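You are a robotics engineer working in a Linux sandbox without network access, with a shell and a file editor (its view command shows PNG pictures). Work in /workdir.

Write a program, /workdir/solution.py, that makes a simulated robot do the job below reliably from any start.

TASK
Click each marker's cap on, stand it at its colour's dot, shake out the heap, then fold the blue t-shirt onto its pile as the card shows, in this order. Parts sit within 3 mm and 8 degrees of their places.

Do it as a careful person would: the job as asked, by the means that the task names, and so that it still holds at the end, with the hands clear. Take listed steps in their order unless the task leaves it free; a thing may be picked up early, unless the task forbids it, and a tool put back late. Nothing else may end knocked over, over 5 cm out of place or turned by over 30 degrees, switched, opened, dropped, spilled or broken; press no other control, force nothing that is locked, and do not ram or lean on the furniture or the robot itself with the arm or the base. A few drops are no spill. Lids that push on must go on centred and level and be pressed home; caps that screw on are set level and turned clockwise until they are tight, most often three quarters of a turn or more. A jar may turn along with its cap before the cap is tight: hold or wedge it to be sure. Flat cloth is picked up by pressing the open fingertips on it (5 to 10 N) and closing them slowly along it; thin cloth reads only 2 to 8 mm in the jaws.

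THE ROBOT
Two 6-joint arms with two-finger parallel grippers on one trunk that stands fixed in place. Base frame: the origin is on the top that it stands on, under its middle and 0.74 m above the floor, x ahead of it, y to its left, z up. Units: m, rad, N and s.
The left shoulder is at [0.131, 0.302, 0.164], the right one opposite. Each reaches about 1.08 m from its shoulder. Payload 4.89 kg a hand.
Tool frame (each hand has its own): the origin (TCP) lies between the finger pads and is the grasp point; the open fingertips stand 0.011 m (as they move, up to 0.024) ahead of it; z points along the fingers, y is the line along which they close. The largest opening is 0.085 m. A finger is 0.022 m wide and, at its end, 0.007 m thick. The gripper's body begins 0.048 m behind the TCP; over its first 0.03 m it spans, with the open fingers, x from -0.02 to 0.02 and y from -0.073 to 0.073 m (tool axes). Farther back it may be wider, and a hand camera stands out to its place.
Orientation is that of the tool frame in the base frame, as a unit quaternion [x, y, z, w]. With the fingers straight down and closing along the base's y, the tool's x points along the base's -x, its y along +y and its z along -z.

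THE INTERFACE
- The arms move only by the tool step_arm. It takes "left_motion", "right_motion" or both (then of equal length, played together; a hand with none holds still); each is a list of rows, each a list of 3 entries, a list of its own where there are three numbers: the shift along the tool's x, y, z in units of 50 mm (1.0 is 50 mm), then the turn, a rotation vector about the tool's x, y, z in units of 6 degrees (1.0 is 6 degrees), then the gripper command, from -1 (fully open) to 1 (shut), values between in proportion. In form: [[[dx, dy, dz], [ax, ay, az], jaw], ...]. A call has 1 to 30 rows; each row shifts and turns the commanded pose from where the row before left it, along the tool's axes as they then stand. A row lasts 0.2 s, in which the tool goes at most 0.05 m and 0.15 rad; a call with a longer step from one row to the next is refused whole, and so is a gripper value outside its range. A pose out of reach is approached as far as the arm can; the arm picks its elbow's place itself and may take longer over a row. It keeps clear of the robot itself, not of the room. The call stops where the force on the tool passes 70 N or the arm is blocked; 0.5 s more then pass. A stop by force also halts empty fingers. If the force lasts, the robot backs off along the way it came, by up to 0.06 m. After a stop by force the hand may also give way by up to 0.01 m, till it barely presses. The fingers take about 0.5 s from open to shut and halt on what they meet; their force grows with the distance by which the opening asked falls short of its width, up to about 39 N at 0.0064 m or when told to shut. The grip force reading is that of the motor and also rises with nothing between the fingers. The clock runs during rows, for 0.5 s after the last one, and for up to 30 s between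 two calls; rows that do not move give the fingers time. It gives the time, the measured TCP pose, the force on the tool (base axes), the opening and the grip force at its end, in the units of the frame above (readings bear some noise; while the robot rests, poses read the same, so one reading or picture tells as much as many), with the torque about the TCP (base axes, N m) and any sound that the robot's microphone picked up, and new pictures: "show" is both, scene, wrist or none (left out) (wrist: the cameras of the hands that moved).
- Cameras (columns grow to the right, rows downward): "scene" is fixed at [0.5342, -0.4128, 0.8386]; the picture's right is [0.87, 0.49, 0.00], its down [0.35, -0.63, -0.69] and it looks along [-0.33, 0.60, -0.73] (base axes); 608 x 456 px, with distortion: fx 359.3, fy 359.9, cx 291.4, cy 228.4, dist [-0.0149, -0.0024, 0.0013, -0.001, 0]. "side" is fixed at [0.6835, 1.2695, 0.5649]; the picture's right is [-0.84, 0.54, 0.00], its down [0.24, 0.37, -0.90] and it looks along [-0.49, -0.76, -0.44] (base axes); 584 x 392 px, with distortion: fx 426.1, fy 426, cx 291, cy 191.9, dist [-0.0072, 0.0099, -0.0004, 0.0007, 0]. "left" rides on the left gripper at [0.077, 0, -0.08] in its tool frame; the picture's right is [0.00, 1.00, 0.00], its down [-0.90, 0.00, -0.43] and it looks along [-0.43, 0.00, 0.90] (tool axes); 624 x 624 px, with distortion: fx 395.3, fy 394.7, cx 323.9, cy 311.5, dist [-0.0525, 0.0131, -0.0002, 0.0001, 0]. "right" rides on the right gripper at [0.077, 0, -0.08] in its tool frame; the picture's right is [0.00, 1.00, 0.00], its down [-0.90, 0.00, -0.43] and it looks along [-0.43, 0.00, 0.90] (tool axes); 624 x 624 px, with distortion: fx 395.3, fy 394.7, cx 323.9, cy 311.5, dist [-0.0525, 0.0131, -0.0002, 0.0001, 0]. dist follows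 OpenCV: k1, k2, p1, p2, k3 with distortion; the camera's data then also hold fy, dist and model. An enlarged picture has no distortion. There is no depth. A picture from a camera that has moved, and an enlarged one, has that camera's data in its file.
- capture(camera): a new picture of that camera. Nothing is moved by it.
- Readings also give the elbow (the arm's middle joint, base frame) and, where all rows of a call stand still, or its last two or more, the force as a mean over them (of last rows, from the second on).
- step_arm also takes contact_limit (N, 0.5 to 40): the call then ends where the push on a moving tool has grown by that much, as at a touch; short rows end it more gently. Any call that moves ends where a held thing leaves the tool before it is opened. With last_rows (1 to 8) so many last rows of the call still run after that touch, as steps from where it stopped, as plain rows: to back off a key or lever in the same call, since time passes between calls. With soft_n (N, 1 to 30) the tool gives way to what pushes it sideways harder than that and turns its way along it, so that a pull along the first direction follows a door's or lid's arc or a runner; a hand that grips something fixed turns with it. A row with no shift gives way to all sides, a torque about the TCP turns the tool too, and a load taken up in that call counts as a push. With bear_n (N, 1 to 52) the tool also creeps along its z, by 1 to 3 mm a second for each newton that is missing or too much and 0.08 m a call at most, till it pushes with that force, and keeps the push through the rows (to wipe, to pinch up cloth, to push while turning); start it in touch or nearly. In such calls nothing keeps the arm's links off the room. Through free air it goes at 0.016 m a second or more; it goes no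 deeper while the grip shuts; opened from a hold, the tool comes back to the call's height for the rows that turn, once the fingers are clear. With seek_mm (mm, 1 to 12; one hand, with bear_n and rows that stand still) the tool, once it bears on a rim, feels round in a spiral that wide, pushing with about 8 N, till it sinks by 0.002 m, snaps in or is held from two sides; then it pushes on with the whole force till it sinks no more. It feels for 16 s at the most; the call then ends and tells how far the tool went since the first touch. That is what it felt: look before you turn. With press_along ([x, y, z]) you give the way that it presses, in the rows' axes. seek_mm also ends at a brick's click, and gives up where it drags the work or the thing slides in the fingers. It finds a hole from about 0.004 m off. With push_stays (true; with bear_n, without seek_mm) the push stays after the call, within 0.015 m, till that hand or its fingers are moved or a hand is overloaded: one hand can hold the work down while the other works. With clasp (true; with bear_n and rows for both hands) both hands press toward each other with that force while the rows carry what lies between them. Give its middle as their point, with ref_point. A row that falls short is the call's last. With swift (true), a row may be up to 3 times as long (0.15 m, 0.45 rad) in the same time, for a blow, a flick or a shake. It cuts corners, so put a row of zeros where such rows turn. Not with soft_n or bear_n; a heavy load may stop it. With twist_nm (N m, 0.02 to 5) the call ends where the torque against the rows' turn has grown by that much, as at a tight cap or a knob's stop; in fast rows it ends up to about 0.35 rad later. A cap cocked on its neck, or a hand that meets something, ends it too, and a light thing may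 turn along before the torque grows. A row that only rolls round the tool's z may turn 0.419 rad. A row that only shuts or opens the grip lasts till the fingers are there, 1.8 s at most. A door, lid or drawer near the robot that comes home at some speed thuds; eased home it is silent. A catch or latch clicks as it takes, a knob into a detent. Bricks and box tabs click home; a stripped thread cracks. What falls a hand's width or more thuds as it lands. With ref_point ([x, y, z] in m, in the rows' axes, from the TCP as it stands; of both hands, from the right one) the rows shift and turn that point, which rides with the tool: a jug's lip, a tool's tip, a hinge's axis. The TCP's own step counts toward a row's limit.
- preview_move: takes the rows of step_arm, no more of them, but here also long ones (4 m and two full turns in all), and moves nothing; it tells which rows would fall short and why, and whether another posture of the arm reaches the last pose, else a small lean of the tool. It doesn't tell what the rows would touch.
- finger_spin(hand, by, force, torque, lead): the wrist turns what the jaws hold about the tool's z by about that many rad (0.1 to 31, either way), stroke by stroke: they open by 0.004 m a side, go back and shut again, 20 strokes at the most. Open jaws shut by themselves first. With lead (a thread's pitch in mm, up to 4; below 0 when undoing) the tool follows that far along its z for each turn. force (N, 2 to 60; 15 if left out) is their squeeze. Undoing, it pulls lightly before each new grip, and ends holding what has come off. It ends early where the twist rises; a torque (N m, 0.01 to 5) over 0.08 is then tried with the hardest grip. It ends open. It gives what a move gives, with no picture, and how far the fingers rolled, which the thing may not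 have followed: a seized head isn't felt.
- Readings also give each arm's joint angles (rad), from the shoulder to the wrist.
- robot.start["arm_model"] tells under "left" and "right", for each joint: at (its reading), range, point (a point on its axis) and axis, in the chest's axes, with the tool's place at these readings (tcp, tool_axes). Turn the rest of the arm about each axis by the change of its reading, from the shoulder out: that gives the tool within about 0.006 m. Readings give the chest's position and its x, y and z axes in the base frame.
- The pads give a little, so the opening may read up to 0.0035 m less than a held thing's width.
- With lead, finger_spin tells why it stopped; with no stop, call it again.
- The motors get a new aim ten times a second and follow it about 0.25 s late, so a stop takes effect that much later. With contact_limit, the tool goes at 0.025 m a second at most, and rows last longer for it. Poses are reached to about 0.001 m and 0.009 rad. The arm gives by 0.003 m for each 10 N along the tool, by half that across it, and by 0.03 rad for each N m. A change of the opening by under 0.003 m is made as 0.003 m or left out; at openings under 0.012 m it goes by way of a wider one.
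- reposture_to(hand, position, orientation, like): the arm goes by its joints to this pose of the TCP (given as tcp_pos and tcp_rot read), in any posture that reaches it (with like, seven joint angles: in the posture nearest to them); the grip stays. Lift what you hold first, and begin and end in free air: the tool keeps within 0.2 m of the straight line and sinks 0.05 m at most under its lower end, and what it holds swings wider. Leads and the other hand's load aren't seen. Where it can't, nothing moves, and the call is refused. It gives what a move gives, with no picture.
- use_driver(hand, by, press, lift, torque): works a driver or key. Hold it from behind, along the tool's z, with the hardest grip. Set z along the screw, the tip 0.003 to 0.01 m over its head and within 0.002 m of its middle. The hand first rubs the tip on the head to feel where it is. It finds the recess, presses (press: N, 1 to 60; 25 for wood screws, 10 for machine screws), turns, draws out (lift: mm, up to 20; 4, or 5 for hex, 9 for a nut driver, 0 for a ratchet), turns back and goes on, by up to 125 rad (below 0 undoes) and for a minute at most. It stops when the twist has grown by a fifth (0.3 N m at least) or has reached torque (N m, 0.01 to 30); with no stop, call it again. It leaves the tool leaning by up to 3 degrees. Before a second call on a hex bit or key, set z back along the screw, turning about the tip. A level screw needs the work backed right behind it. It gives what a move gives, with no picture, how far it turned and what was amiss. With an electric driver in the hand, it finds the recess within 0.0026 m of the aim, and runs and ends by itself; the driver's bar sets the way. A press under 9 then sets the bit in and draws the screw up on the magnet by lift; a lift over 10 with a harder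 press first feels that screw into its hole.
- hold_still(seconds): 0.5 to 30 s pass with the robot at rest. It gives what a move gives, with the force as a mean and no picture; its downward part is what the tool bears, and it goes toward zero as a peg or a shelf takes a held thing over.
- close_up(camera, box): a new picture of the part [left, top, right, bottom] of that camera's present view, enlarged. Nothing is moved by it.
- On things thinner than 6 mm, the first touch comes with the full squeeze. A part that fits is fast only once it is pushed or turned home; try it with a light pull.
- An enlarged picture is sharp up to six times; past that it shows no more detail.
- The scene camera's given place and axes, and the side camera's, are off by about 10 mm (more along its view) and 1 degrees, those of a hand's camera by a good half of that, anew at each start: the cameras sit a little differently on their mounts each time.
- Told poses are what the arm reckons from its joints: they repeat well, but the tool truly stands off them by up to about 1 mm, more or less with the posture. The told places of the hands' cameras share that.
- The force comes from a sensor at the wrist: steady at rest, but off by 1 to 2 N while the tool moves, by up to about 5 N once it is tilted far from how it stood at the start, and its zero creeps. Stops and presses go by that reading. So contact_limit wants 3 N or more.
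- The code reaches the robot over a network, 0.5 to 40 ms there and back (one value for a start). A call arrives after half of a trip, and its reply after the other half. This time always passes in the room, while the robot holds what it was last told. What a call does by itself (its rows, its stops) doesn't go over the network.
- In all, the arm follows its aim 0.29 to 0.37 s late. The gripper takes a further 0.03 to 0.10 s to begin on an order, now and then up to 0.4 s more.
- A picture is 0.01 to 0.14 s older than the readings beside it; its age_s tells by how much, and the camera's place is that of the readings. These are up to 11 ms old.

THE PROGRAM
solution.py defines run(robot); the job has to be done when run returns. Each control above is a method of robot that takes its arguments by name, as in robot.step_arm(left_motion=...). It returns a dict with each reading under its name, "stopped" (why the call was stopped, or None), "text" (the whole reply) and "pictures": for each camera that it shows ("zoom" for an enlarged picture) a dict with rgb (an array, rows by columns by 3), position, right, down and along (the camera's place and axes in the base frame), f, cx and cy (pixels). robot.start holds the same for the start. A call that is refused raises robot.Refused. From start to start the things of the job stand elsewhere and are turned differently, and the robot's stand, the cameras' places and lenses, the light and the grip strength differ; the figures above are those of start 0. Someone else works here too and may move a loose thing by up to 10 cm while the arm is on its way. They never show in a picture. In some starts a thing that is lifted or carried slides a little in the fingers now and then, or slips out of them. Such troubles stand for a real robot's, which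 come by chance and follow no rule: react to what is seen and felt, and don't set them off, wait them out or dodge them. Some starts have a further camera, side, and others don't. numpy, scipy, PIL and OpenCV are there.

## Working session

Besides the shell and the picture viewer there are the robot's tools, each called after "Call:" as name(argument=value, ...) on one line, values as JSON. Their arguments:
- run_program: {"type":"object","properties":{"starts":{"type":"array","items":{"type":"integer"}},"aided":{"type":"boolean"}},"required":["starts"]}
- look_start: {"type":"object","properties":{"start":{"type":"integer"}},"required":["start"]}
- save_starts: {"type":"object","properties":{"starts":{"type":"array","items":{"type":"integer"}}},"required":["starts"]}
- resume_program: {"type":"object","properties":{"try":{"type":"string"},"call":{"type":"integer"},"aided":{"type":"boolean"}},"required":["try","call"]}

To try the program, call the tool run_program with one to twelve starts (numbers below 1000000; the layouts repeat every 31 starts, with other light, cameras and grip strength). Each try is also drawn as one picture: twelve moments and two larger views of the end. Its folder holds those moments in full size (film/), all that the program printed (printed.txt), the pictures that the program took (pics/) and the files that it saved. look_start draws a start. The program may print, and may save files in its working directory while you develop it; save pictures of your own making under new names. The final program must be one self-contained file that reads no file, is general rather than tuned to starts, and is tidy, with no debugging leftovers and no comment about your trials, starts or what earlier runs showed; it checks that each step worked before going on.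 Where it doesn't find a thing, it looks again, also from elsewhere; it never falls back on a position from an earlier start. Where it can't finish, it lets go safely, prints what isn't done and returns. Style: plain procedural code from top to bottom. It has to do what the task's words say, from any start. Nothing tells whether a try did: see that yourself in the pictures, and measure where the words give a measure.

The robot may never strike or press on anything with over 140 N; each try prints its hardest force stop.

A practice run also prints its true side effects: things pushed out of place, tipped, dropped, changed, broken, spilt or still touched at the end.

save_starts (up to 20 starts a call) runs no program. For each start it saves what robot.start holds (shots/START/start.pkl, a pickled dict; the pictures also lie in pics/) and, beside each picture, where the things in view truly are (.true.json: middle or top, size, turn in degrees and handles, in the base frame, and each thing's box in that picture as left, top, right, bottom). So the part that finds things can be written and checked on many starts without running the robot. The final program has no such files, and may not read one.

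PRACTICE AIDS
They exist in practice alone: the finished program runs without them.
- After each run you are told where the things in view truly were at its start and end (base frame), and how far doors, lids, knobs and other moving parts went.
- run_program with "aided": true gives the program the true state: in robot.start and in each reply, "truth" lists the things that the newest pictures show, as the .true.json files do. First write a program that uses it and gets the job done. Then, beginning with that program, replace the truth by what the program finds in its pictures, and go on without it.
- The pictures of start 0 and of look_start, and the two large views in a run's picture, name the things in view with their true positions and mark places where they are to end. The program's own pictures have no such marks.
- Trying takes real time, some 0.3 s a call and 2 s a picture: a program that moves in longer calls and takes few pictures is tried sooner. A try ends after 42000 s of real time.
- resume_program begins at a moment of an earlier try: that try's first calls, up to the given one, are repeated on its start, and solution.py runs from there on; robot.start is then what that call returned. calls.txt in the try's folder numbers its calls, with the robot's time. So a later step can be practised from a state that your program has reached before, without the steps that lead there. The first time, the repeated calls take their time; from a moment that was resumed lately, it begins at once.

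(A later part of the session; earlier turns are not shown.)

Call:
resume_program(try="050_start0", call=88, aided=true)

```text
start 0: the program ran to its end; ended at 218 s after 26 calls; force stops 0; side effects: none; picture: runs/058_start0/film.png
truly, at the start (base frame, m): red marker middle [0.34, -0.121, 0.017], turned 105.0 degrees; yellow marker middle [0.45, -0.121, 0.017], turned 105.0 degrees; green marker middle [0.285, -0.121, 0.017], turned 105.0 degrees; purple marker middle [0.395, -0.121, 0.017], turned 105.0 degrees; red marker cap middle [0.172, -0.002, 0.019], turned 171.0 degrees; yellow marker cap middle [0.1, -0.115, 0.019], turned -92.0 degrees; green marker cap middle [0.25, -0.17, 0.019], turned -82.0 degrees; purple marker cap middle [0.097, -0.161, 0.019], turned 22.0 degrees; blue t-shirt middle [0.051, 0.949, -0.005], its own corners (two of the hem, then the upper outer ends) [[0.031, 0.87, -0.038], [0.028, 0.948, -0.039], [0.151, 0.946, -0.039], [-0.032, 0.903, -0.037]], the middle of its top edge [0.12, 1.029, -0.038], 17% lying open; folded blue t-shirt middle [0.35, 0.081, 0.04], turned 91.0 degrees; folded blue t-shirt middle [0.342, 0.076, 0.019], turned 89.0 degrees; class board middle [0.285, -0.002, 0.011], turned 90.0 degrees
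truly, at the end (base frame, m): red marker middle [0.34, -0.121, 0.017], turned 105.0 degrees; yellow marker middle [0.45, -0.121, 0.017], turned 105.0 degrees; green marker middle [0.285, -0.121, 0.017], turned 105.0 degrees; purple marker middle [0.395, -0.121, 0.017], turned 105.0 degrees; red marker cap middle [0.172, 0.0, 0.019], turned 88.0 degrees; yellow marker cap middle [0.098, -0.115, 0.019], turned -175.0 degrees; green marker cap middle [0.248, -0.171, 0.019], turned -167.0 degrees; purple marker cap middle [0.097, -0.158, 0.018], turned 102.0 degrees; blue t-shirt middle [0.388, 0.4, 0.012], its own corners (two of the hem, then the upper outer ends) [[0.395, 0.555, 0.002], [0.312, 0.515, 0.01], [0.419, 0.367, 0.012], [0.365, 0.437, 0.018]], the middle of its top edge [0.348, 0.499, 0.002], 28% lying open; folded blue t-shirt middle [0.35, 0.081, 0.04], turned 91.0 degrees
```

Call:
resume_program(try="050_start0", call=88, aided=true)

```text
start 0: the program ran to its end; ended at 219 s after 26 calls; force stops 0; side effects: none; picture: runs/059_start0/film.png
truly, at the start (base frame, m): red marker middle [0.34, -0.121, 0.017], turned 105.0 degrees; yellow marker middle [0.45, -0.121, 0.017], turned 105.0 degrees; green marker middle [0.285, -0.121, 0.017], turned 105.0 degrees; purple marker middle [0.395, -0.121, 0.017], turned 105.0 degrees; red marker cap middle [0.172, -0.002, 0.019], turned 171.0 degrees; yellow marker cap middle [0.1, -0.115, 0.019], turned -92.0 degrees; green marker cap middle [0.25, -0.17, 0.019], turned -82.0 degrees; purple marker cap middle [0.097, -0.161, 0.019], turned 22.0 degrees; blue t-shirt middle [0.051, 0.949, -0.005], its own corners (two of the hem, then the upper outer ends) [[0.031,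 0.87, -0.038], [0.028, 0.948, -0.039], [0.151, 0.946, -0.039], [-0.032, 0.903, -0.037]], the middle of its top edge [0.12, 1.029, -0.038], 17% lying open; folded blue t-shirt middle [0.35, 0.081, 0.04], turned 91.0 degrees; folded blue t-shirt middle [0.342, 0.076, 0.019], turned 89.0 degrees; class board middle [0.285, -0.002, 0.011], turned 90.0 degrees
truly, at the end (base frame, m): red marker middle [0.34, -0.121, 0.017], turned 105.0 degrees; yellow marker middle [0.45, -0.121, 0.017], turned 105.0 degrees; green marker middle [0.285, -0.121, 0.017], turned 105.0 degrees; purple marker middle [0.395, -0.121, 0.017], turned 105.0 degrees; red marker cap middle [0.172, 0.0, 0.019], turned 88.0 degrees; yellow marker cap middle [0.098, -0.115, 0.019], turned -175.0 degrees; green marker cap middle [0.248, -0.171, 0.019], turned -167.0 degrees; purple marker cap middle [0.097, -0.158, 0.018], turned 102.0 degrees; blue t-shirt middle [0.367, 0.39, 0.013], its own corners (two of the hem, then the upper outer ends) [[0.373, 0.518, 0.025], [0.297, 0.5, 0.025], [0.403, 0.34, 0.012], [0.35, 0.409, 0.017]], the middle of its top edge [0.334, 0.474, 0.002], 27% lying open; folded blue t-shirt middle [0.35, 0.081, 0.04], turned 91.0 degrees; folded blue t-shirt middle [0.342, 0.076, 0.019], turned 89.0 degrees
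```

```bash
cd /workdir && cat src/base.py src/kin.py
```

```text
import itertools
import math
import numpy as np
import cv2
from scipy import ndimage
from scipy.optimize import least_squares
from scipy.spatial.transform import Rotation as Rot

HANDS = ("left", "right")
X, Y, Z = np.eye(3)
DEG = math.pi / 180
OTHER = {"left": "right", "right": "left"}
OPEN = 0.085
ARM_BASE = np.array([0.06, -0.42, 0.164])
CAMERA = np.array([0.077, 0.0, -0.08])
COLOURS = ("red", "yellow", "green", "purple")
BLOCK_TOP = 0.049
S = {}


class Stuck(Exception):
    pass


def unit(v):
    v = np.asarray(v, float)
    return v / max(np.linalg.norm(v), 1e-12)


def vec(x, y, z):
    return np.array([x, y, z], float)


def at(p, z):
    return vec(p[0], p[1], z)


def flat(angle):
    return vec(math.cos(angle), math.sin(angle), 0)


def spin(axis, angle):
    return cv2.Rodrigues(unit(axis) * angle)[0]


def frame(z, y):
    z = unit(z)
    y = np.asarray(y, float)
    y = unit(y - z * (y @ z))
    return np.column_stack([np.cross(y, z), y, z])


def tool(heading=0.0, tilt=0.0):
    """Fingers leaning from straight down toward the heading (degrees); the camera rides on the heading's side."""
    return spin(Z, heading * DEG) @ spin(Y, -tilt * DEG) @ frame(-Z, -Y)


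def begin(robot):
    S.update(robot=robot, last=robot.start, rods={}, laid={}, shift=np.zeros(3), jaw={h: -1.0 for h in HANDS}, mount={h: np.zeros(6) for h in HANDS},
             table=np.array([[-0.28, -0.53], [0.52, 0.95]]))
    S["block moved"] = np.zeros(3)


def call(name, **kw):
    reply = getattr(S["robot"], name)(**kw)
    if "left_tcp_pos" in reply:
        S["last"] = reply
    return reply


def pose(hand):
    r = S["last"]
    return np.array(r[hand + "_tcp_pos"], float), Rot.from_quat(r[hand + "_tcp_rot"]).as_matrix()


def opening(hand):
    return S["last"][hand + "_gripper_width"]


def force(hand):
    return np.array(S["last"][hand + "_contact_force"], float)


def jaw_of(width):
    return float(np.clip(1 - 2 * width / OPEN, -1, 1))


def tip_ahead(width):
    return float(np.interp(width, [0, 0.02, 0.04, 0.06, OPEN], [0.0235, 0.024, 0.022, 0.018, 0.010]))


def line(a, b, n):
    (p, R), (q, Q) = a[:2], b[:2]
    w = Rot.from_matrix(R.T @ Q).as_rotvec()
    return [(p + (q - p) * k / n, R @ Rot.from_rotvec(w * k / n).as_matrix(), *b[2:]) for k in range(1, n + 1)]


def rows_between(a, b, step, turn):
    return int(max(1, math.ceil(np.linalg.norm(b[0] - a[0]) / step), math.ceil(Rot.from_matrix(a[1].T @ b[1]).magnitude() / turn)))


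def play(paths, **kw):
    count = max(len(p) for p in paths.values())
    rows = {}
    for hand, path in paths.items():
        path = list(path) + [path[-1]] * (count - len(path))
        p, R = pose(hand)
        rows[hand] = []
        for q, Q, *width in path:
            if width:
                S["jaw"][hand] = jaw_of(width[0])
            rows[hand].append([(R.T @ (q - p) / 0.05).tolist(), (Rot.from_matrix(R.T @ Q).as_rotvec() / (6 * DEG)).tolist(), S["jaw"][hand]])
            p, R = q, Q
    for i in range(0, count, 30):
        reply = call("step_arm", **{h + "_motion": r[i:i + 30] for h, r in rows.items()}, **kw)
        if reply["stopped"]:
            print("stopped:", reply["stopped"])
            return reply
    if "out of reach" in reply["text"] and any(np.linalg.norm(pose(h)[0] - path[-1][0]) > 0.012 for h, path in paths.items()):
        raise Stuck("an arm fell short of its goal")
    return reply


def through(stops, step=0.048, turn=0.145):
    """Rows for both hands through a list of stops; each stop maps hands to (place, axes[, opening])."""
    hands = [h for h in HANDS if any(h in s for s in stops)]
    now = {h: pose(h) for h in hands}
    paths = {h: [] for h in hands}
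    for stop in stops:
        goal = {h: (np.array(stop[h][0], float), *stop[h][1:]) if h in stop else now[h][:2] for h in hands}
        n = max(rows_between(now[h], goal[h], stop.get("step", step), turn) for h in hands)
        for h in hands:
            paths[h] += line(now[h], goal[h], max(n, stop.get("rows", 1)))
        now = goal
    return paths


def go(*stops, step=0.048, turn=0.145, **kw):
    goal = {h: kw.pop(h) for h in HANDS if h in kw}
    return play(through(list(stops) or [goal], step, turn), **kw)


FIXED = np.array([[[0.085, -0.217, 0], [0.485, 0.213, 0.009]], [[0.083, -0.217, 0], [0.487, -0.206, 0.021]], [[0.083, 0.202, 0], [0.487, 0.213, 0.021]],
                  [[0.093, 0.023, 0], [0.161, 0.193, BLOCK_TOP]], [[0.22, -0.032, 0], [0.475, 0.19, 0.052]]])
# For each part of an arm, from the shoulder to the fingers: its count of spheres, their radius, and the radius that the robot itself keeps clear.
LINKS = np.array([(3, 0.074, 0.093), (8, 0.06, 0.072), (2, 0.064, 0.089), (10, 0.048, 0.05), (4, 0.046, 0.053), (2, 0.046, 0.053), (6, 0.044, 0.043),
                  (2, 0.028, 0.022), (2, 0.018, 0.018), (1, 0.012, 0.03)])
ARM_RADII, GUARD_RADII = np.repeat(LINKS[:, 1:], LINKS[:, 0].astype(int), axis=0).T
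OWN_GUARDS = GUARD_RADII[:, None] + GUARD_RADII
GUARDS = OWN_GUARDS + 0.005
GUARDS[:29, [34, -1]] += 0.028
GUARDS = np.maximum(GUARDS, GUARDS.T)


def dot(a, b):
    return (a * b).sum(-1, keepdims=True)


def arm(hand, p, R):
    """The arm's posture for tool poses: its last joint's angle, its margin to the joint limits, and the middles of spheres that cover it."""
    mirror = vec(1, 1 if hand == "right" else -1, 1)
    x, y, z, p = R[..., 0] * mirror, R[..., 1] * mirror, R[..., 2] * mirror, p * mirror
    wrist = p - 0.242 * z
    to_x, to_y = dot(wrist - ARM_BASE, X), dot(wrist - ARM_BASE, Y)
    swing = np.arctan2(to_y, to_x) - np.arcsin(np.minimum(1.0, 0.134 / np.hypot(to_x, to_y)))
    out, side = np.cos(swing) * X + np.sin(swing) * Y, np.cos(swing) * Y - np.sin(swing) * X
    link = np.cross(z, side)
    link = link / np.sqrt(dot(link, link) + 1e-12)
    knuckle = wrist - 0.1 * link
    far, high = dot(knuckle - ARM_BASE, out), dot(knuckle - ARM_BASE, Z)
    bend = np.arccos(np.clip((far ** 2 + high ** 2 - 0.425 ** 2 - 0.392 ** 2) / (2 * 0.425 * 0.392), -1, 1))
    lift = np.arctan2(far, high) - np.arctan2(0.392 * np.sin(bend), 0.425 + 0.392 * np.cos(bend))
    pitch = lift + bend + np.arctan2(dot(link, Z), dot(link, out))
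    roll = np.arctan2(dot(x, np.cross(link, z)), -dot(x, link))
    margins = [bend - 0.3, 2.8 - bend, lift + 1.6, pitch + 1.1, 4.7 - pitch, np.arccos(np.minimum(np.abs(dot(z, side)), 1)) - 0.3, 3.0 - np.abs(roll),
               swing + 2.85, np.hypot(to_x, to_y) - 0.15]
    upper = np.sin(lift) * out + np.cos(lift) * Z
    elbow = ARM_BASE + 0.425 * upper
    links = [(ARM_BASE + 0.065 * side, ARM_BASE + 0.143 * side), (ARM_BASE - 0.035 * upper + 0.149 * side, elbow + 0.01 * upper + 0.1 * side),
             (elbow - 0.01 * upper + 0.08 * side, elbow - 0.028 * upper + 0.16 * side), (elbow + 0.005 * side, knuckle - 0.13 * side), (knuckle - 0.135 * side, knuckle - 0.01 * side),
             (knuckle + 0.025 * link, knuckle + 0.068 * link), (wrist - 0.025 * z, wrist + 0.16 * z), (p + 0.04 * x - 0.10 * z, p + 0.08 * x - 0.095 * z),
             (p - 0.055 * y - 0.052 * z, p + 0.055 * y - 0.052 * z), (p, p)]
    middles = np.concatenate([np.linspace(a, b, int(n), axis=-2) for (a, b), n in zip(links, LINKS[:, 0])], axis=-2) * mirror
    return roll[..., 0] * mirror[1], np.min(margins, axis=0)[..., 0], middles


def hand_balls(p, R, width):
    """Spheres that cover the fingers, the gripper's body and its camera."""
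    tip, half = tip_ahead(width), width / 2
    finger = [(x * (0.011 - r), half + r, tip - back, r) for back, r in [(0.0036, 0.0036), (0.011, 0.004), (0.02, 0.006), (0.032, 0.008)] for x in (-1, 0, 1)]
    finger += [(0, half + 0.016, tip - 0.05, 0.014), (0, 0.04 + 0.3 * half, -0.055, 0.02), (0, 0.02, -0.07, 0.022)]
    balls = np.array(finger + [(x, -y, z, r) for x, y, z, r in finger] + [(0, 0, -0.11, 0.044), (0, 0, -0.16, 0.044), (0.08, 0, -0.09, 0.028), (0.05, 0, -0.10, 0.025)])
    return p[..., None, :] + balls[:, :3] @ np.swapaxes(R, -1, -2), balls[:, 3]


def boxes():
    placed = FIXED + S["shift"]
    placed[3] += S["block moved"]
    return placed


def clutter(centres, radii, but=(), tall=False):
    """How far these spheres keep from the table and from what is on it, or only from the tall things."""
    x, y, z = np.moveaxis(centres, -1, 0)
    outside = np.maximum(boxes()[:, 0] - centres[..., None, :], centres[..., None, :] - boxes()[:, 1])
    far = [(np.linalg.norm(np.maximum(outside, 0), axis=-1) + np.minimum(outside.max(-1), 0)).min(-1)]
    if not tall:
        far += [z + 0.04 * (y > S["table"][1, 1] + radii), np.hypot(x, y) - np.where(z < 0.14, 0.056, 0.03), np.hypot(x - ARM_BASE[0], np.abs(y) + ARM_BASE[1]) - 0.08]
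    for key, rod in S["rods"].items():
        if key not in but and (rod["kind"] == "standing" or not tall):
            reach = rod["length"] / 2 - 0.005
            along = np.clip(dot(centres - rod["centre"], rod["axis"]), -reach, reach + 0.03 * (rod["kind"] == "marker"))
            far.append(np.linalg.norm(centres - rod["centre"] - along * rod["axis"], axis=-1) - 0.01)
    return (np.min(far, axis=0) - radii).min(-1)


def apart(c, d, guards=GUARDS):
    """The gap between two sets of spheres; by default, those of the two arms."""
    squares = dot(c, c) + np.swapaxes(dot(d, d), -1, -2) - 2 * c @ np.swapaxes(d, -1, -2)
    return (np.sqrt(np.maximum(squares, 0)) - guards).min((-1, -2))


def gaps(margin, c):
    """How far an arm keeps from its limits, the walls, the table, the things on it, itself and the robot's fixed parts."""
    (x, y, z), r, (low, high) = np.moveaxis(c[..., :-1, :], -1, 0), ARM_RADII[:-1], S["table"]
    bases = np.hypot(np.hypot(x - ARM_BASE[0], np.abs(y) + ARM_BASE[1]), np.maximum(z - 0.18, 0)) - r - 0.072
    around = np.min([x - low[0], y - low[1], z + 0.04 * (y > high[1] + r), np.hypot(x, y) - np.where(z - r / 2 < 0.12, 0.055, 0.028)], axis=0) - r
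    itself = apart(c[..., 26:, :], c[..., :11, :], OWN_GUARDS[26:, :11])
    return np.min([margin / 2, around.min(-1), bases[..., 20:].min(-1), clutter(c[..., :-1, :], r, tall=True), itself], axis=0)


def room(hand, p, R, other=None):
    _, margin, c = arm(hand, p, R)
    return np.minimum(gaps(margin, c), apart(c, arm(OTHER[hand], *(other or pose(OTHER[hand]))[:2])[2]))


def stacked(poses):
    return np.array([q[0] for q in poses]), np.array([q[1] for q in poses])


def sweep(hand, a, b, n):
    """n poses from a to b on a straight line; the tool rolls the way round that its last joint allows."""
    (p, R), (q, Q) = a[:2], b[:2]
    first, last = arm(hand, p, R)[0], arm(hand, q, Q)[0]
    lean = np.cross(R[:, 2], Q[:, 2])
    angle = math.atan2(np.linalg.norm(lean), R[:, 2] @ Q[:, 2])
    parts = np.arange(1, n + 1) / n
    poses = [(p + (q - p) * t, spin(lean, angle * t) @ R) for t in parts]
    rolls = first + (last - first) * parts - arm(hand, *stacked(poses))[0]
    return [(place, axes @ spin(Z, roll), *b[2:]) for (place, axes), roll in zip(poses, rolls)]


def route(hand, now, stops):
    """Rows from a pose through the stops, short enough for the tool's speed."""
    path = []
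    for stop in stops:
        n = rows_between(now, stop, 0.048, 0.14)
        while True:
            leg = sweep(hand, now, stop, n)
            if all(rows_between(a, b, 0.049, 0.148) == 1 for a, b in zip([now] + leg, leg)) or n > 90:
                break
            n += max(1, n // 4)
        path, now = path + leg, stop
    return path


def leeway(hand, poses, other):
    """For each pose, the room that the arm has and how far the hand keeps from the things on the table."""
    p, R = stacked(poses)
    return np.minimum(room(hand, p, R, other), clutter(*hand_balls(p, R, max(opening(hand), *poses[-1][2:], 0))))


def free_way(hand, start, goal, other, high):
    """Rows through free air between two poses: straight if there is room, else by ever wider detours. None if there is no way."""
    enough = min(0.015, max(leeway(hand, [start, goal], other).min(), 0) - 0.003)
    best, dice, (halfway, axes) = (enough - 0.008, None), np.random.default_rng(0), sweep(hand, start, goal[:2], 2)[0]
    for wide in [0, *np.linspace(0.04, 0.45, 150)]:
        level = high + dice.uniform(0, wide / 2)
        first, last = ([(at(p, level), R, *width)] * bool(p[2] < level - 0.002) for p, R, *width in (start[:2], goal))
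        place = halfway + wide * unit(dice.normal(size=3))
        middle = [(at(place, max(place[2], level)), spin(dice.normal(size=3), dice.uniform(0, 1.5 * wide)) @ axes)] * bool(wide)
        if wide and leeway(hand, middle, other)[0] < enough:
            continue
        path = route(hand, start, first + middle + last + [goal])
        best = max(best, (leeway(hand, path, other).min(), path), key=lambda b: b[0])
        if best[0] >= enough:
            break
    return best[1]


def travel(hand, p, R, *width, high=0.0):
    path = free_way(hand, pose(hand), (np.array(p, float), R, *width), pose(OTHER[hand]), high)
    if path is None:
        raise Stuck(f"the {hand} arm finds no free way")
    return play({hand: path})


def rest():
    return vec(0.42, -0.06, 0.28) + S["shift"], tool(130, 10)


def approach(goals):
    """The hands through free air to their poses: together if there is room, else one after the other."""
    paths = {h: route(h, pose(h), [g]) for h, g in goals.items()}
    if len(paths) == 2:
        count = max(len(p) for p in paths.values())
        paths = {h: p + p[-1:] * (count - len(p)) for h, p in paths.items()}
        if min(leeway(h, paths[h], stacked(paths[OTHER[h]])).min() for h in HANDS) > 0.01:
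            return play(paths)
    moves = list(goals.items())
    for order in [moves, moves[::-1], [("right", rest())] + sorted(moves, key=lambda move: move[0])][:len(moves) * 2 - 1]:
        now, paths = {h: pose(h) for h in HANDS}, []
        for hand, goal in order:
            paths.append(room(hand, *goal[:2], now[OTHER[hand]]) > 0 and free_way(hand, now[hand], goal, now[OTHER[hand]], 0.08))
            now[hand] = goal
            if not paths[-1]:
                break
        else:
            return [play({hand: path}) for (hand, _), path in zip(order, paths)]
    raise Stuck("the arms find no free way")
```

```bash
cd /workdir && cat src/cam.py src/dbg.py src/cloth.py
```

```text
def view(picture, hand):
    """A hand camera's picture with its lens, its told place, and the tool's axes when it was taken."""
    u, _, vt = np.linalg.svd(np.column_stack([picture["right"], picture["down"], picture["along"]]))
    lens = np.array([[picture["f"], 0, picture["cx"]], [0, picture.get("fy", picture["f"]), picture["cy"]], [0, 0, 1.0]])
    v = {"hand": hand, "rgb": picture["rgb"], "lens": lens, "dist": np.array(picture.get("dist", np.zeros(5)), float),
         "told": (np.array(picture["position"], float), u @ vt)}
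    return mounted(v, S["mount"][hand])


def mounted(v, mount):
    place, axes = v["told"]
    return dict(v, place=place + axes @ mount[:3], axes=axes @ cv2.Rodrigues(mount[3:])[0])


def snap(hand):
    return view(S["robot"].capture(camera=hand)["pictures"][hand], hand)


def project(v, points):
    local = (np.reshape(points, (-1, 3)) - v["place"]) @ v["axes"]
    xy = local[:, :2] / np.maximum(local[:, 2:], 1e-3)
    r2 = np.minimum((xy ** 2).sum(1, keepdims=True), 2.0)
    k1, k2, p1, p2, _ = v["dist"]
    x, y = xy[:, :1], xy[:, 1:]
    xy = xy * (1 + k1 * r2 + k2 * r2 ** 2) + np.hstack([2 * p1 * x * y + p2 * (r2 + 2 * x * x), p1 * (r2 + 2 * y * y) + 2 * p2 * x * y]) * (r2 < 2)
    return xy * v["lens"][[0, 1], [0, 1]] + v["lens"][:2, 2]


def rays(v, pixels):
    n = cv2.undistortPoints(np.array(pixels, float).reshape(-1, 1, 2), v["lens"], v["dist"]).reshape(-1, 2)
    return np.column_stack([n, np.ones(len(n))]) @ v["axes"].T


def on_level(v, pixels, z):
    d = rays(v, pixels)
    return v["place"] + d * (z - v["place"][2]) / d[:, 2:]


def warp(v, grid, layer=None):
    """The picture, or a layer of its size, laid onto a grid of points; black where the picture ends."""
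    uv = project(v, grid).reshape(*grid.shape[:2], 2).astype(np.float32)
    return cv2.remap(v["rgb"] if layer is None else layer, uv[..., 0], uv[..., 1], cv2.INTER_LINEAR)


def from_above(v, corner, size, z, cell):
    xs, ys = (corner[k] + cell * np.arange(round(size[k] / cell)) for k in (0, 1))
    return warp(v, np.stack(np.meshgrid(xs, ys, [z], indexing="ij"), -1)[:, :, 0]), None


def sample(v, points):
    return warp(v, np.reshape(points, (1, -1, 3)))[0].astype(float)


def aim(target, R, distance, across=0.0, up=0.0):
    """The tool pose from which its camera sees the target clear of the fingers."""
    return np.array(target, float) - R @ (CAMERA + distance * unit([up - 0.17, across, 1])), R


def chroma(rgb):
    logs = np.log(np.asarray(rgb, np.float32) + 6)
    return logs[..., 0] - logs[..., 1], logs[..., 2] - logs[..., 1]


def tinted(rgb, colour):
    a, b = chroma(rgb)
    tests = {"red": (a + 0.6 * b > 0.45) & (b < 0.15), "yellow": (a + b < np.interp(rgb[..., 1], [180, 235], [-0.48, -0.28])) & (a > -0.1),
             "green": (a + 0.5 * b < -0.55) & (a < -0.2) & (b < -0.15), "purple": (b > 0.28) & (a > 0.12),
             "blue": (b > 0.08) & (b - a > 0.3) & (a < 0), "white": (np.abs(a - 0.03) < 0.13) & (np.abs(b + 0.04) < 0.2)}
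    return tests[colour] & (np.max(rgb, axis=-1) > (70 if colour == "white" else 22))


def blobs(v, colour):
    """The pixels of each patch of that colour."""
    mask = ndimage.binary_opening(tinted(cv2.GaussianBlur(v["rgb"], (0, 0), 0.7), colour))
    labels, _ = ndimage.label(ndimage.binary_fill_holes(ndimage.binary_closing(mask)))
    found = [np.argwhere(labels[box] == k + 1)[:, ::-1] + [box[1].start, box[0].start] for k, box in enumerate(ndimage.find_objects(labels))]
    return [b for b in found if len(b) > 25]


def ring(centre, axis, radius, n=16):
    u = unit(np.cross(axis, Z if abs(axis[2]) < 0.9 else X))
    t = np.arange(n)[:, None] * 2 * math.pi / n
    return centre + radius * (np.cos(t) * u + np.sin(t) * np.cross(axis, u))


def find_dots(v):
    """The pixel of each colour's dot: a small round patch on a white strip."""
    dots = {}
    for colour in COLOURS:
        for blob in blobs(v, colour):
            points = on_level(v, blob, BLOCK_TOP)
            middle, spread = points.mean(0), np.sqrt(np.linalg.eigvalsh(np.cov(points[:, :2].T)))
            whole = blob.min() > 1 and blob.max() < len(v["rgb"]) - 2
            if whole and 0.002 < spread[0] and spread[1] < min(0.0045, 1.25 * spread[0]):
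                if tinted(sample(v, ring(middle, Z, 0.0095)), "white").mean() > 0.5:
                    dots[colour] = project(v, middle)[0]
    return dots


def fit_mounts(views):
    """Where the hand cameras truly sit and where the dots are, from several views of the dots."""
    seen = [(v, find_dots(v)) for v in views]
    first = [np.median([on_level(v, d[c], BLOCK_TOP)[0] for v, d in seen if c in d], axis=0) for c in COLOURS]

    def misses(x):
        mounts, dots = dict(zip(HANDS, x[:12].reshape(2, 6))), dict(zip(COLOURS, x[12:].reshape(4, 3)))
        out = [(project(mounted(v, mounts[v["hand"]]), dots[c])[0] - d[c]) / 0.7 for v, d in seen for c in d]
        return np.concatenate(out + [x[:12] / np.tile([0.005, 0.005, 0.012] + [0.01] * 3, 2), (x[14::3] - BLOCK_TOP) / 0.001])

    fit = least_squares(misses, np.r_[np.zeros(12), np.ravel(first)], x_scale=0.01, loss="soft_l1", f_scale=2.0)
    S["mount"] = dict(zip(HANDS, fit.x[:12].reshape(2, 6)))
    S["dots"] = dict(zip(COLOURS, fit.x[12:].reshape(4, 3)))
    return float(np.sqrt(np.mean(fit.fun ** 2)))

import time as _time, os as _os, re as _re, builtins as _b
_T0 = _time.time()
_m = _re.search(r"start(\d+)", _os.getcwd())
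START = int(_m.group(1)) if _m else int(_os.environ.get("START", 0))
np.set_printoptions(precision=3, suppress=True, linewidth=200)
_LOG = open("log.txt", "w") if _m else None


def print(*a, **k):
    _b.print(*a, file=_LOG, flush=True)


def say(tag=""):
    r = S["last"]
    print(f"[{tag}] t={r['time']} wall={_time.time() - _T0:.0f}", *[f"| {h[0]} {np.round(r[h + '_tcp_pos'], 3).tolist()} F{r[h + '_contact_force']} w{r[h + '_gripper_width']:.4f}" for h in HANDS])


def shot(*cams):
    out = None
    for c in cams:
        r = S["robot"].capture(camera=c)
        for t in r.get("truth") or []:
            if t["name"] == "blue t-shirt":
                out = t
    if out:
        print("   truth", out["own_corners"], out["neck"], out["lies_open"], out["top_z"])
    return out


_call = call


def call(name, **kw):
    r = _call(name, **kw)
    extra = [l for l in r["text"].splitlines() if not _re.match(r"(time|left_|right_|chest|stopped in row|left joints|right joints|head pan|stops so far)", l)]
    if extra and _LOG:
        print("   ##", name, " | ".join(extra)[:300], [np.round(np.r_[r[h + "_tcp_pos"], r[h + "_tcp_rot"]], 3).tolist() for h in HANDS] if "meet" in r["text"] else "")
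    return r


import pickle as _pickle
_count = [0]
_snap = snap
TRUTH = [None]


def snap(hand, tag=""):
    r = S["robot"].capture(camera=hand)
    v = view(r["pictures"][hand], hand)
    t = [t for t in r.get("truth") or [] if t["name"] == "blue t-shirt"]
    TRUTH[0] = t[0] if t else None
    if tag:
        _count[0] += 1
        if t:
            print("   truth", tag, t[0].get("own_corners"), t[0].get("neck"), t[0].get("lies_open"), t[0].get("top_z"))
        if _LOG:
            _pickle.dump(dict(v=v, truth=TRUTH[0], shift=S["shift"], poses={h: pose(h) for h in HANDS}, all=r.get("truth")), open(f"v{_count[0]:02d}_{tag}.pkl", "wb"))
    return v


def fake_markers():
    for colour in COLOURS:
        S["rods"][colour, "standing"] = dict(kind="standing", colour=colour, length=0.142, centre=at(S["dots"][colour] - 0.0283 * X, 0.088), axis=Z)


def quick_setup():
    if _LOG:
        set_up_cameras()
    else:
        T = {t["name"]: t for t in S["robot"].start["truth"]}
        S["shift"] = at(np.array(T["class board"]["centre"][:2]) - [0.285, -0.002], 0)
        S["table"] = np.array([[-0.33, -0.63], [0.52, 0.80]]) + S["shift"][:2]
        S["dots"] = {c: vec(0.1475, 0.048 + 0.04 * k, 0.049) + S["shift"] for k, c in enumerate(COLOURS)}
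        park("left"); park("right")
    fake_markers()


def keep(tag, views):
    _count[0] += 1
    t = TRUTH[0]
    say(tag)
    if t:
        print("   truth", tag, {k: v for k, v in t.items() if k not in ("name", "box", "centre")})
    if _LOG:
        _pickle.dump(dict(views=views, v=views[0], truth=t, shift=S["shift"], mount=S["mount"], poses={h: pose(h) for h in HANDS}), open(f"v{_count[0]:02d}_{tag}.pkl", "wb"))


def resume_setup(path):
    d = _pickle.load(open("/workdir/runs/" + path, "rb"))
    S["shift"] = d["shift"]
    S["table"] = np.array([[-0.33, -0.63], [0.52, 0.80]]) + S["shift"][:2]
    for v in d["views"]:
        place, axes = v["told"]
        S["mount"][v["hand"]] = np.r_[axes.T @ (v["place"] - place), cv2.Rodrigues(axes.T @ v["axes"])[0].ravel()]
    S["mount"].update(d.get("mount", {}))
    S["dots"] = {c: vec(0.1475, 0.048 + 0.04 * k, 0.049) + S["shift"] for k, c in enumerate(COLOURS)}
    fake_markers()
    pretend_slid()
    for h in HANDS:
        S["jaw"][h] = 1.0 if opening(h) < 0.012 else jaw_of(opening(h))


def pretend_slid():
    S["block moved"] = -Y * max(0, S["shift"][1] - 0.01 - S["shift"][0] / 3)
    for rod in S["rods"].values():
        rod["centre"] = rod["centre"] + S["block moved"]


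_FILM = []


def film(tag, cams=HANDS, box=(130, 190, 520, 580)):
    if not _LOG or not cams:
        return
    for c in sorted(cams, key=str):
        if c in HANDS:
            im = S["robot"].capture(camera=c)["pictures"][c]["rgb"][box[1]:box[3], box[0]:box[2]]
        else:
            im = S["robot"].close_up(camera=c[0], box=list(c[1]))["pictures"]["zoom"]["rgb"]
        im = cv2.resize(np.ascontiguousarray(im[:, :, ::-1]), (260, 260), interpolation=cv2.INTER_AREA)
        cv2.putText(im, f"{tag} {c[0]}"[:30], (3, 14), 0, 0.45, (0, 255, 255), 1)
        _FILM.append(im)
    n = 6
    rows = _FILM + [np.zeros_like(_FILM[0])] * (-len(_FILM) % n)
    cv2.imwrite("sheet.png", np.vstack([np.hstack(rows[i:i + n]) for i in range(0, len(rows), n)]))


RUN = int(_re.search(r"runs/(\d+)", _os.getcwd()).group(1)) if _m else int(_os.environ.get("RUN", 0))


def old_map(path, z=0.003):
    resume_setup(path)
    return cloth_map(_pickle.load(open("/workdir/runs/" + path, "rb"))["views"], z)


def guarded(f):
    try:
        f()
    except Exception as e:
        import traceback
        print("CRASH", traceback.format_exc()[-700:])
        say("end")


def truth(tag, hand="left"):
    snap(hand)
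    t = TRUTH[0]
    print("   truth", tag, *(f"{h[0]} {tip_of(h)} {lean_of(h).round()}" for h in HANDS), *([t["own_corners"][:2], t["neck"], t["top_z"]] if t else []))


FILM = set()
LEANS = np.array([(heading, tilt) for heading in range(0, 360, 20) for tilt in (-30, -15, 0, 15, 30, 45, 58)], float)


def fingers_at(point, R, width=0.0):
    """The tool's place at which the lowest edge of the fingertips is at the point."""
    return np.array(point, float) - R[..., 2] * tip_ahead(width) + R[..., 0] * 0.011 * np.clip(R[..., 2:, 0] / 0.25, -1, 1)


def tip_of(hand):
    p, R = pose(hand)
    return p - fingers_at(np.zeros(3), R, opening(hand))


def lean_of(hand):
    R = pose(hand)[1]
    return np.array([math.atan2(-R[0, 1], R[1, 1]) / DEG + 180, math.asin(R[2, 0]) / DEG])


def options(hand, point, leans):
    """The poses with these leans that bring the fingertips to the point and leave the arm room."""
    R = Rot.from_euler("ZY", leans * [1, -1], degrees=True).as_matrix() @ tool()
    p = fingers_at(point, R)
    roll, margin, spheres = arm(hand, p, R)
    table = {"p": p, "R": R, "roll": roll, "spheres": spheres, "free": gaps(margin, spheres), "lean": leans}
    return {key: column[table["free"] > 0.003] for key, column in table.items()}


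def plan(given, closing=None, spacing=0.09):
    """Legs of tool poses that take each hand's fingertips along its track, with room for both arms. A track's points are (x, y, z)
    or (x, y, z, degrees by which the hand has turned). The hands go on from where they are; or, given the ways in which their fingers
    should close at the second point, they begin at the first."""
    tracks = {h: np.array([np.r_[point, 0][:4] for point in [tip_of(h)] * (closing is None) + list(t)]) for h, t in given.items()}
    lengths = np.max([np.linalg.norm(np.diff(t, axis=0) * [1, 1, 1, 0.002], axis=1) for t in tracks.values()], axis=0)
    marks = np.r_[0, np.cumsum(np.maximum(np.ceil(lengths / spacing), 1))].astype(int)
    points = {h: np.transpose([np.interp(np.arange(marks[-1] + 1), marks, column) for column in t.T]) for h, t in tracks.items()}
    stages, total = [], 0
    for k in range(marks[-1] + 1):
        stage, cost = {}, {}
        for hand in HANDS:
            if hand not in tracks or (k == 0 and closing is None):
                p, R = pose(hand)
                roll, _, spheres = arm(hand, p[None], R[None])
                stage[hand] = {"p": p[None], "R": R[None], "roll": roll, "spheres": spheres, "free": np.ones(1), "lean": lean_of(hand)[None], "turned": 0}
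            else:
                first = lean_of(hand)[0] if closing is None else math.atan2(closing[hand][1], closing[hand][0]) / DEG + 90
                stage[hand] = options(hand, points[hand][k, :3], LEANS + [first + points[hand][k, 3], 0]) | {"turned": points[hand][k, 3]}
            if not len(stage[hand]["p"]):
                raise Stuck("an arm can't reach the shirt")
            cost[hand] = (np.maximum(0.025 - stage[hand]["free"], 0) / 0.008) ** 2 + 0.3 * (stage[hand]["lean"][:, 1] / 30) ** 2
            if k == marks[1] and hand in (closing or ()):
                cost[hand] = cost[hand] + 2 * (stage[hand]["lean"][:, 1] / 30) ** 2 + 8 * np.cross(stage[hand]["R"][:, :, 1], closing[hand])[:, 2] ** 2
        gap = np.array([apart(spheres, stage["right"]["spheres"]) for spheres in stage["left"]["spheres"]])
        here = cost["left"][:, None] + cost["right"] + (np.maximum(0.025 - gap, 0) / 0.008) ** 2 + 1e6 * (gap < 0.003) * (k > 0 or closing is not None)
        for hand in HANDS * (k > 0):
            now, before = stage[hand], stages[-1][hand]
            change = np.abs((now["lean"] - before["lean"][:, None] - [now["turned"] - before["turned"], 0] + 180) % 360 - 180) / [20, 15]
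            jump = (change.max(-1) > 1.6) | (np.abs(now["roll"] - before["roll"][:, None]) > 2)
            ways = total[:, None, :] + (change ** 2 @ [2.0, 0.5] + 1e6 * jump)[:, :, None]
            now["from"], total = ways.argmin(0).T, ways.min(0).T
        total = total + here
        stages.append(stage)
    if total.min() >= 1e6 and spacing > 0.04:
        return plan(given, closing, 0.03)
    if total.min() >= 1e6:
        raise Stuck("the arms have no room for a move with the shirt")
    i, j = np.unravel_index(total.argmin(), total.shape)
    poses = []
    for stage in stages[::-1]:
        poses.insert(0, {h: (stage[h]["p"][n], stage[h]["R"][n]) for h, n in zip(HANDS, (i, j)) if h in tracks})
        if "from" in stage["left"]:
            j = stage["right"]["from"][i, j]
            i = stage["left"]["from"][j, i]
    S["plan cost"] = total.min()
    return [poses[a:b] for a, b in zip(np.r_[0, marks[:-1] + 1], marks + 1)][closing is None:]


def follow(legs, step=0.048, **kw):
    """Plays planned legs with the shirt in hand."""
    reply = go(*sum(legs, []), step=step, **kw)
    if any(opening(h) < 0.0008 for h in legs[0][0]):
        raise Stuck("the shirt slipped out of the fingers")
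    return reply


def stroked(track, stroke):
    """The track with two more points: to stroke the edge flat once it is let go, and to rise from it."""
    end = np.r_[track[-1], 0][:4]
    return list(track) + [end + np.r_[stroke, 0], end + np.r_[stroke + 0.07 * Z, 0]]


def lay(legs, step=0.035):
    """Carries the shirt along all but the last two legs, opens the fingers and goes on along those."""
    *carry, stroke, rise = legs
    follow(carry, step)
    film("over", FILM)
    opened = {h: (0.7 * p + 0.3 * stroke[-1][h][0], R, 0.028) for h, (p, R) in carry[-1][-1].items()}
    go(opened | {"rows": 3}, stroke[-1] | {"step": 0.012}, *rise)


def inward(m, spot):
    return at(unit(m["points"][np.linalg.norm(m["points"] - spot[:2], axis=1) < 0.035].mean(0) - spot[:2]), 0)


def take(hands, width, press=10):
    """Presses the open fingertips on the cloth under them and closes them along it. Gives the hands that hold nothing."""
    for widths in ([width] * 3, [(width + 0.015) / 2, 0.015, 0, 0]):
        call("step_arm", **{h + "_motion": [[[0, 0, 0], [0, 0, 0], jaw_of(w)] for w in widths] for h in hands}, bear_n=press)
        say("took"); film("took", FILM & set(hands))
    S["jaw"] |= {h: 1.0 for h in hands}
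    return [h for h in hands if opening(h) < 0.0008]


def pinch(m, tracks, closing=None, width=0.024):
    """Pinches the cloth at the first point of each hand's track, farther in if it misses. Gives the legs that are planned from there on."""
    hover, down, *legs = plan({h: [t[0] + 0.07 * Z] + t for h, t in tracks.items()}, closing or {h: inward(m, t[0]) for h, t in tracks.items()})
    approach({h: (p, R, width) for h, (p, R) in hover[0].items()})
    hands = list(tracks)
    for farther in (0, 0.005, 0.012):
        poses = {h: (down[-1][h][0] + farther * inward(m, tracks[h][0]), down[-1][h][1]) for h in hands}
        go(*({h: (p + above / R[2, 2] * R[:, 2], R, width + farther) for h, (p, R) in poses.items()} | {"step": step} for above, step in [(0.025, 0.035), (0.011, 0.008)]))
        hands = take(hands, width + farther)
        print("pinch", *(f"{h} {tip_of(h)} {lean_of(h).round()}" for h in tracks), f"cost {S['plan cost']:.0f}")
        if not hands:
            return legs
    raise Stuck("the fingers didn't get hold of the shirt")


def shake(hands, size, n):
    now = {h: pose(h) for h in hands}
    follow([[{h: (p - Z * down, R) for h, (p, R) in now.items()} for down in [size, 0] * n + [0, 0]]], step=0.14, swift=True)


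def lookout(hand, target, distance, headings, other=None, tilts=(8, 18, 28, 40, 55, 70)):
    """The steepest pose with room from which the hand's camera sees the target."""
    for tilt, heading in itertools.product(tilts, headings):
        p, R = aim(target, tool(heading, tilt), distance)
        if room(hand, p, R, other) > 0.015:
            return p, R, OPEN
    raise Stuck("there is no room to look at the shirt")
```

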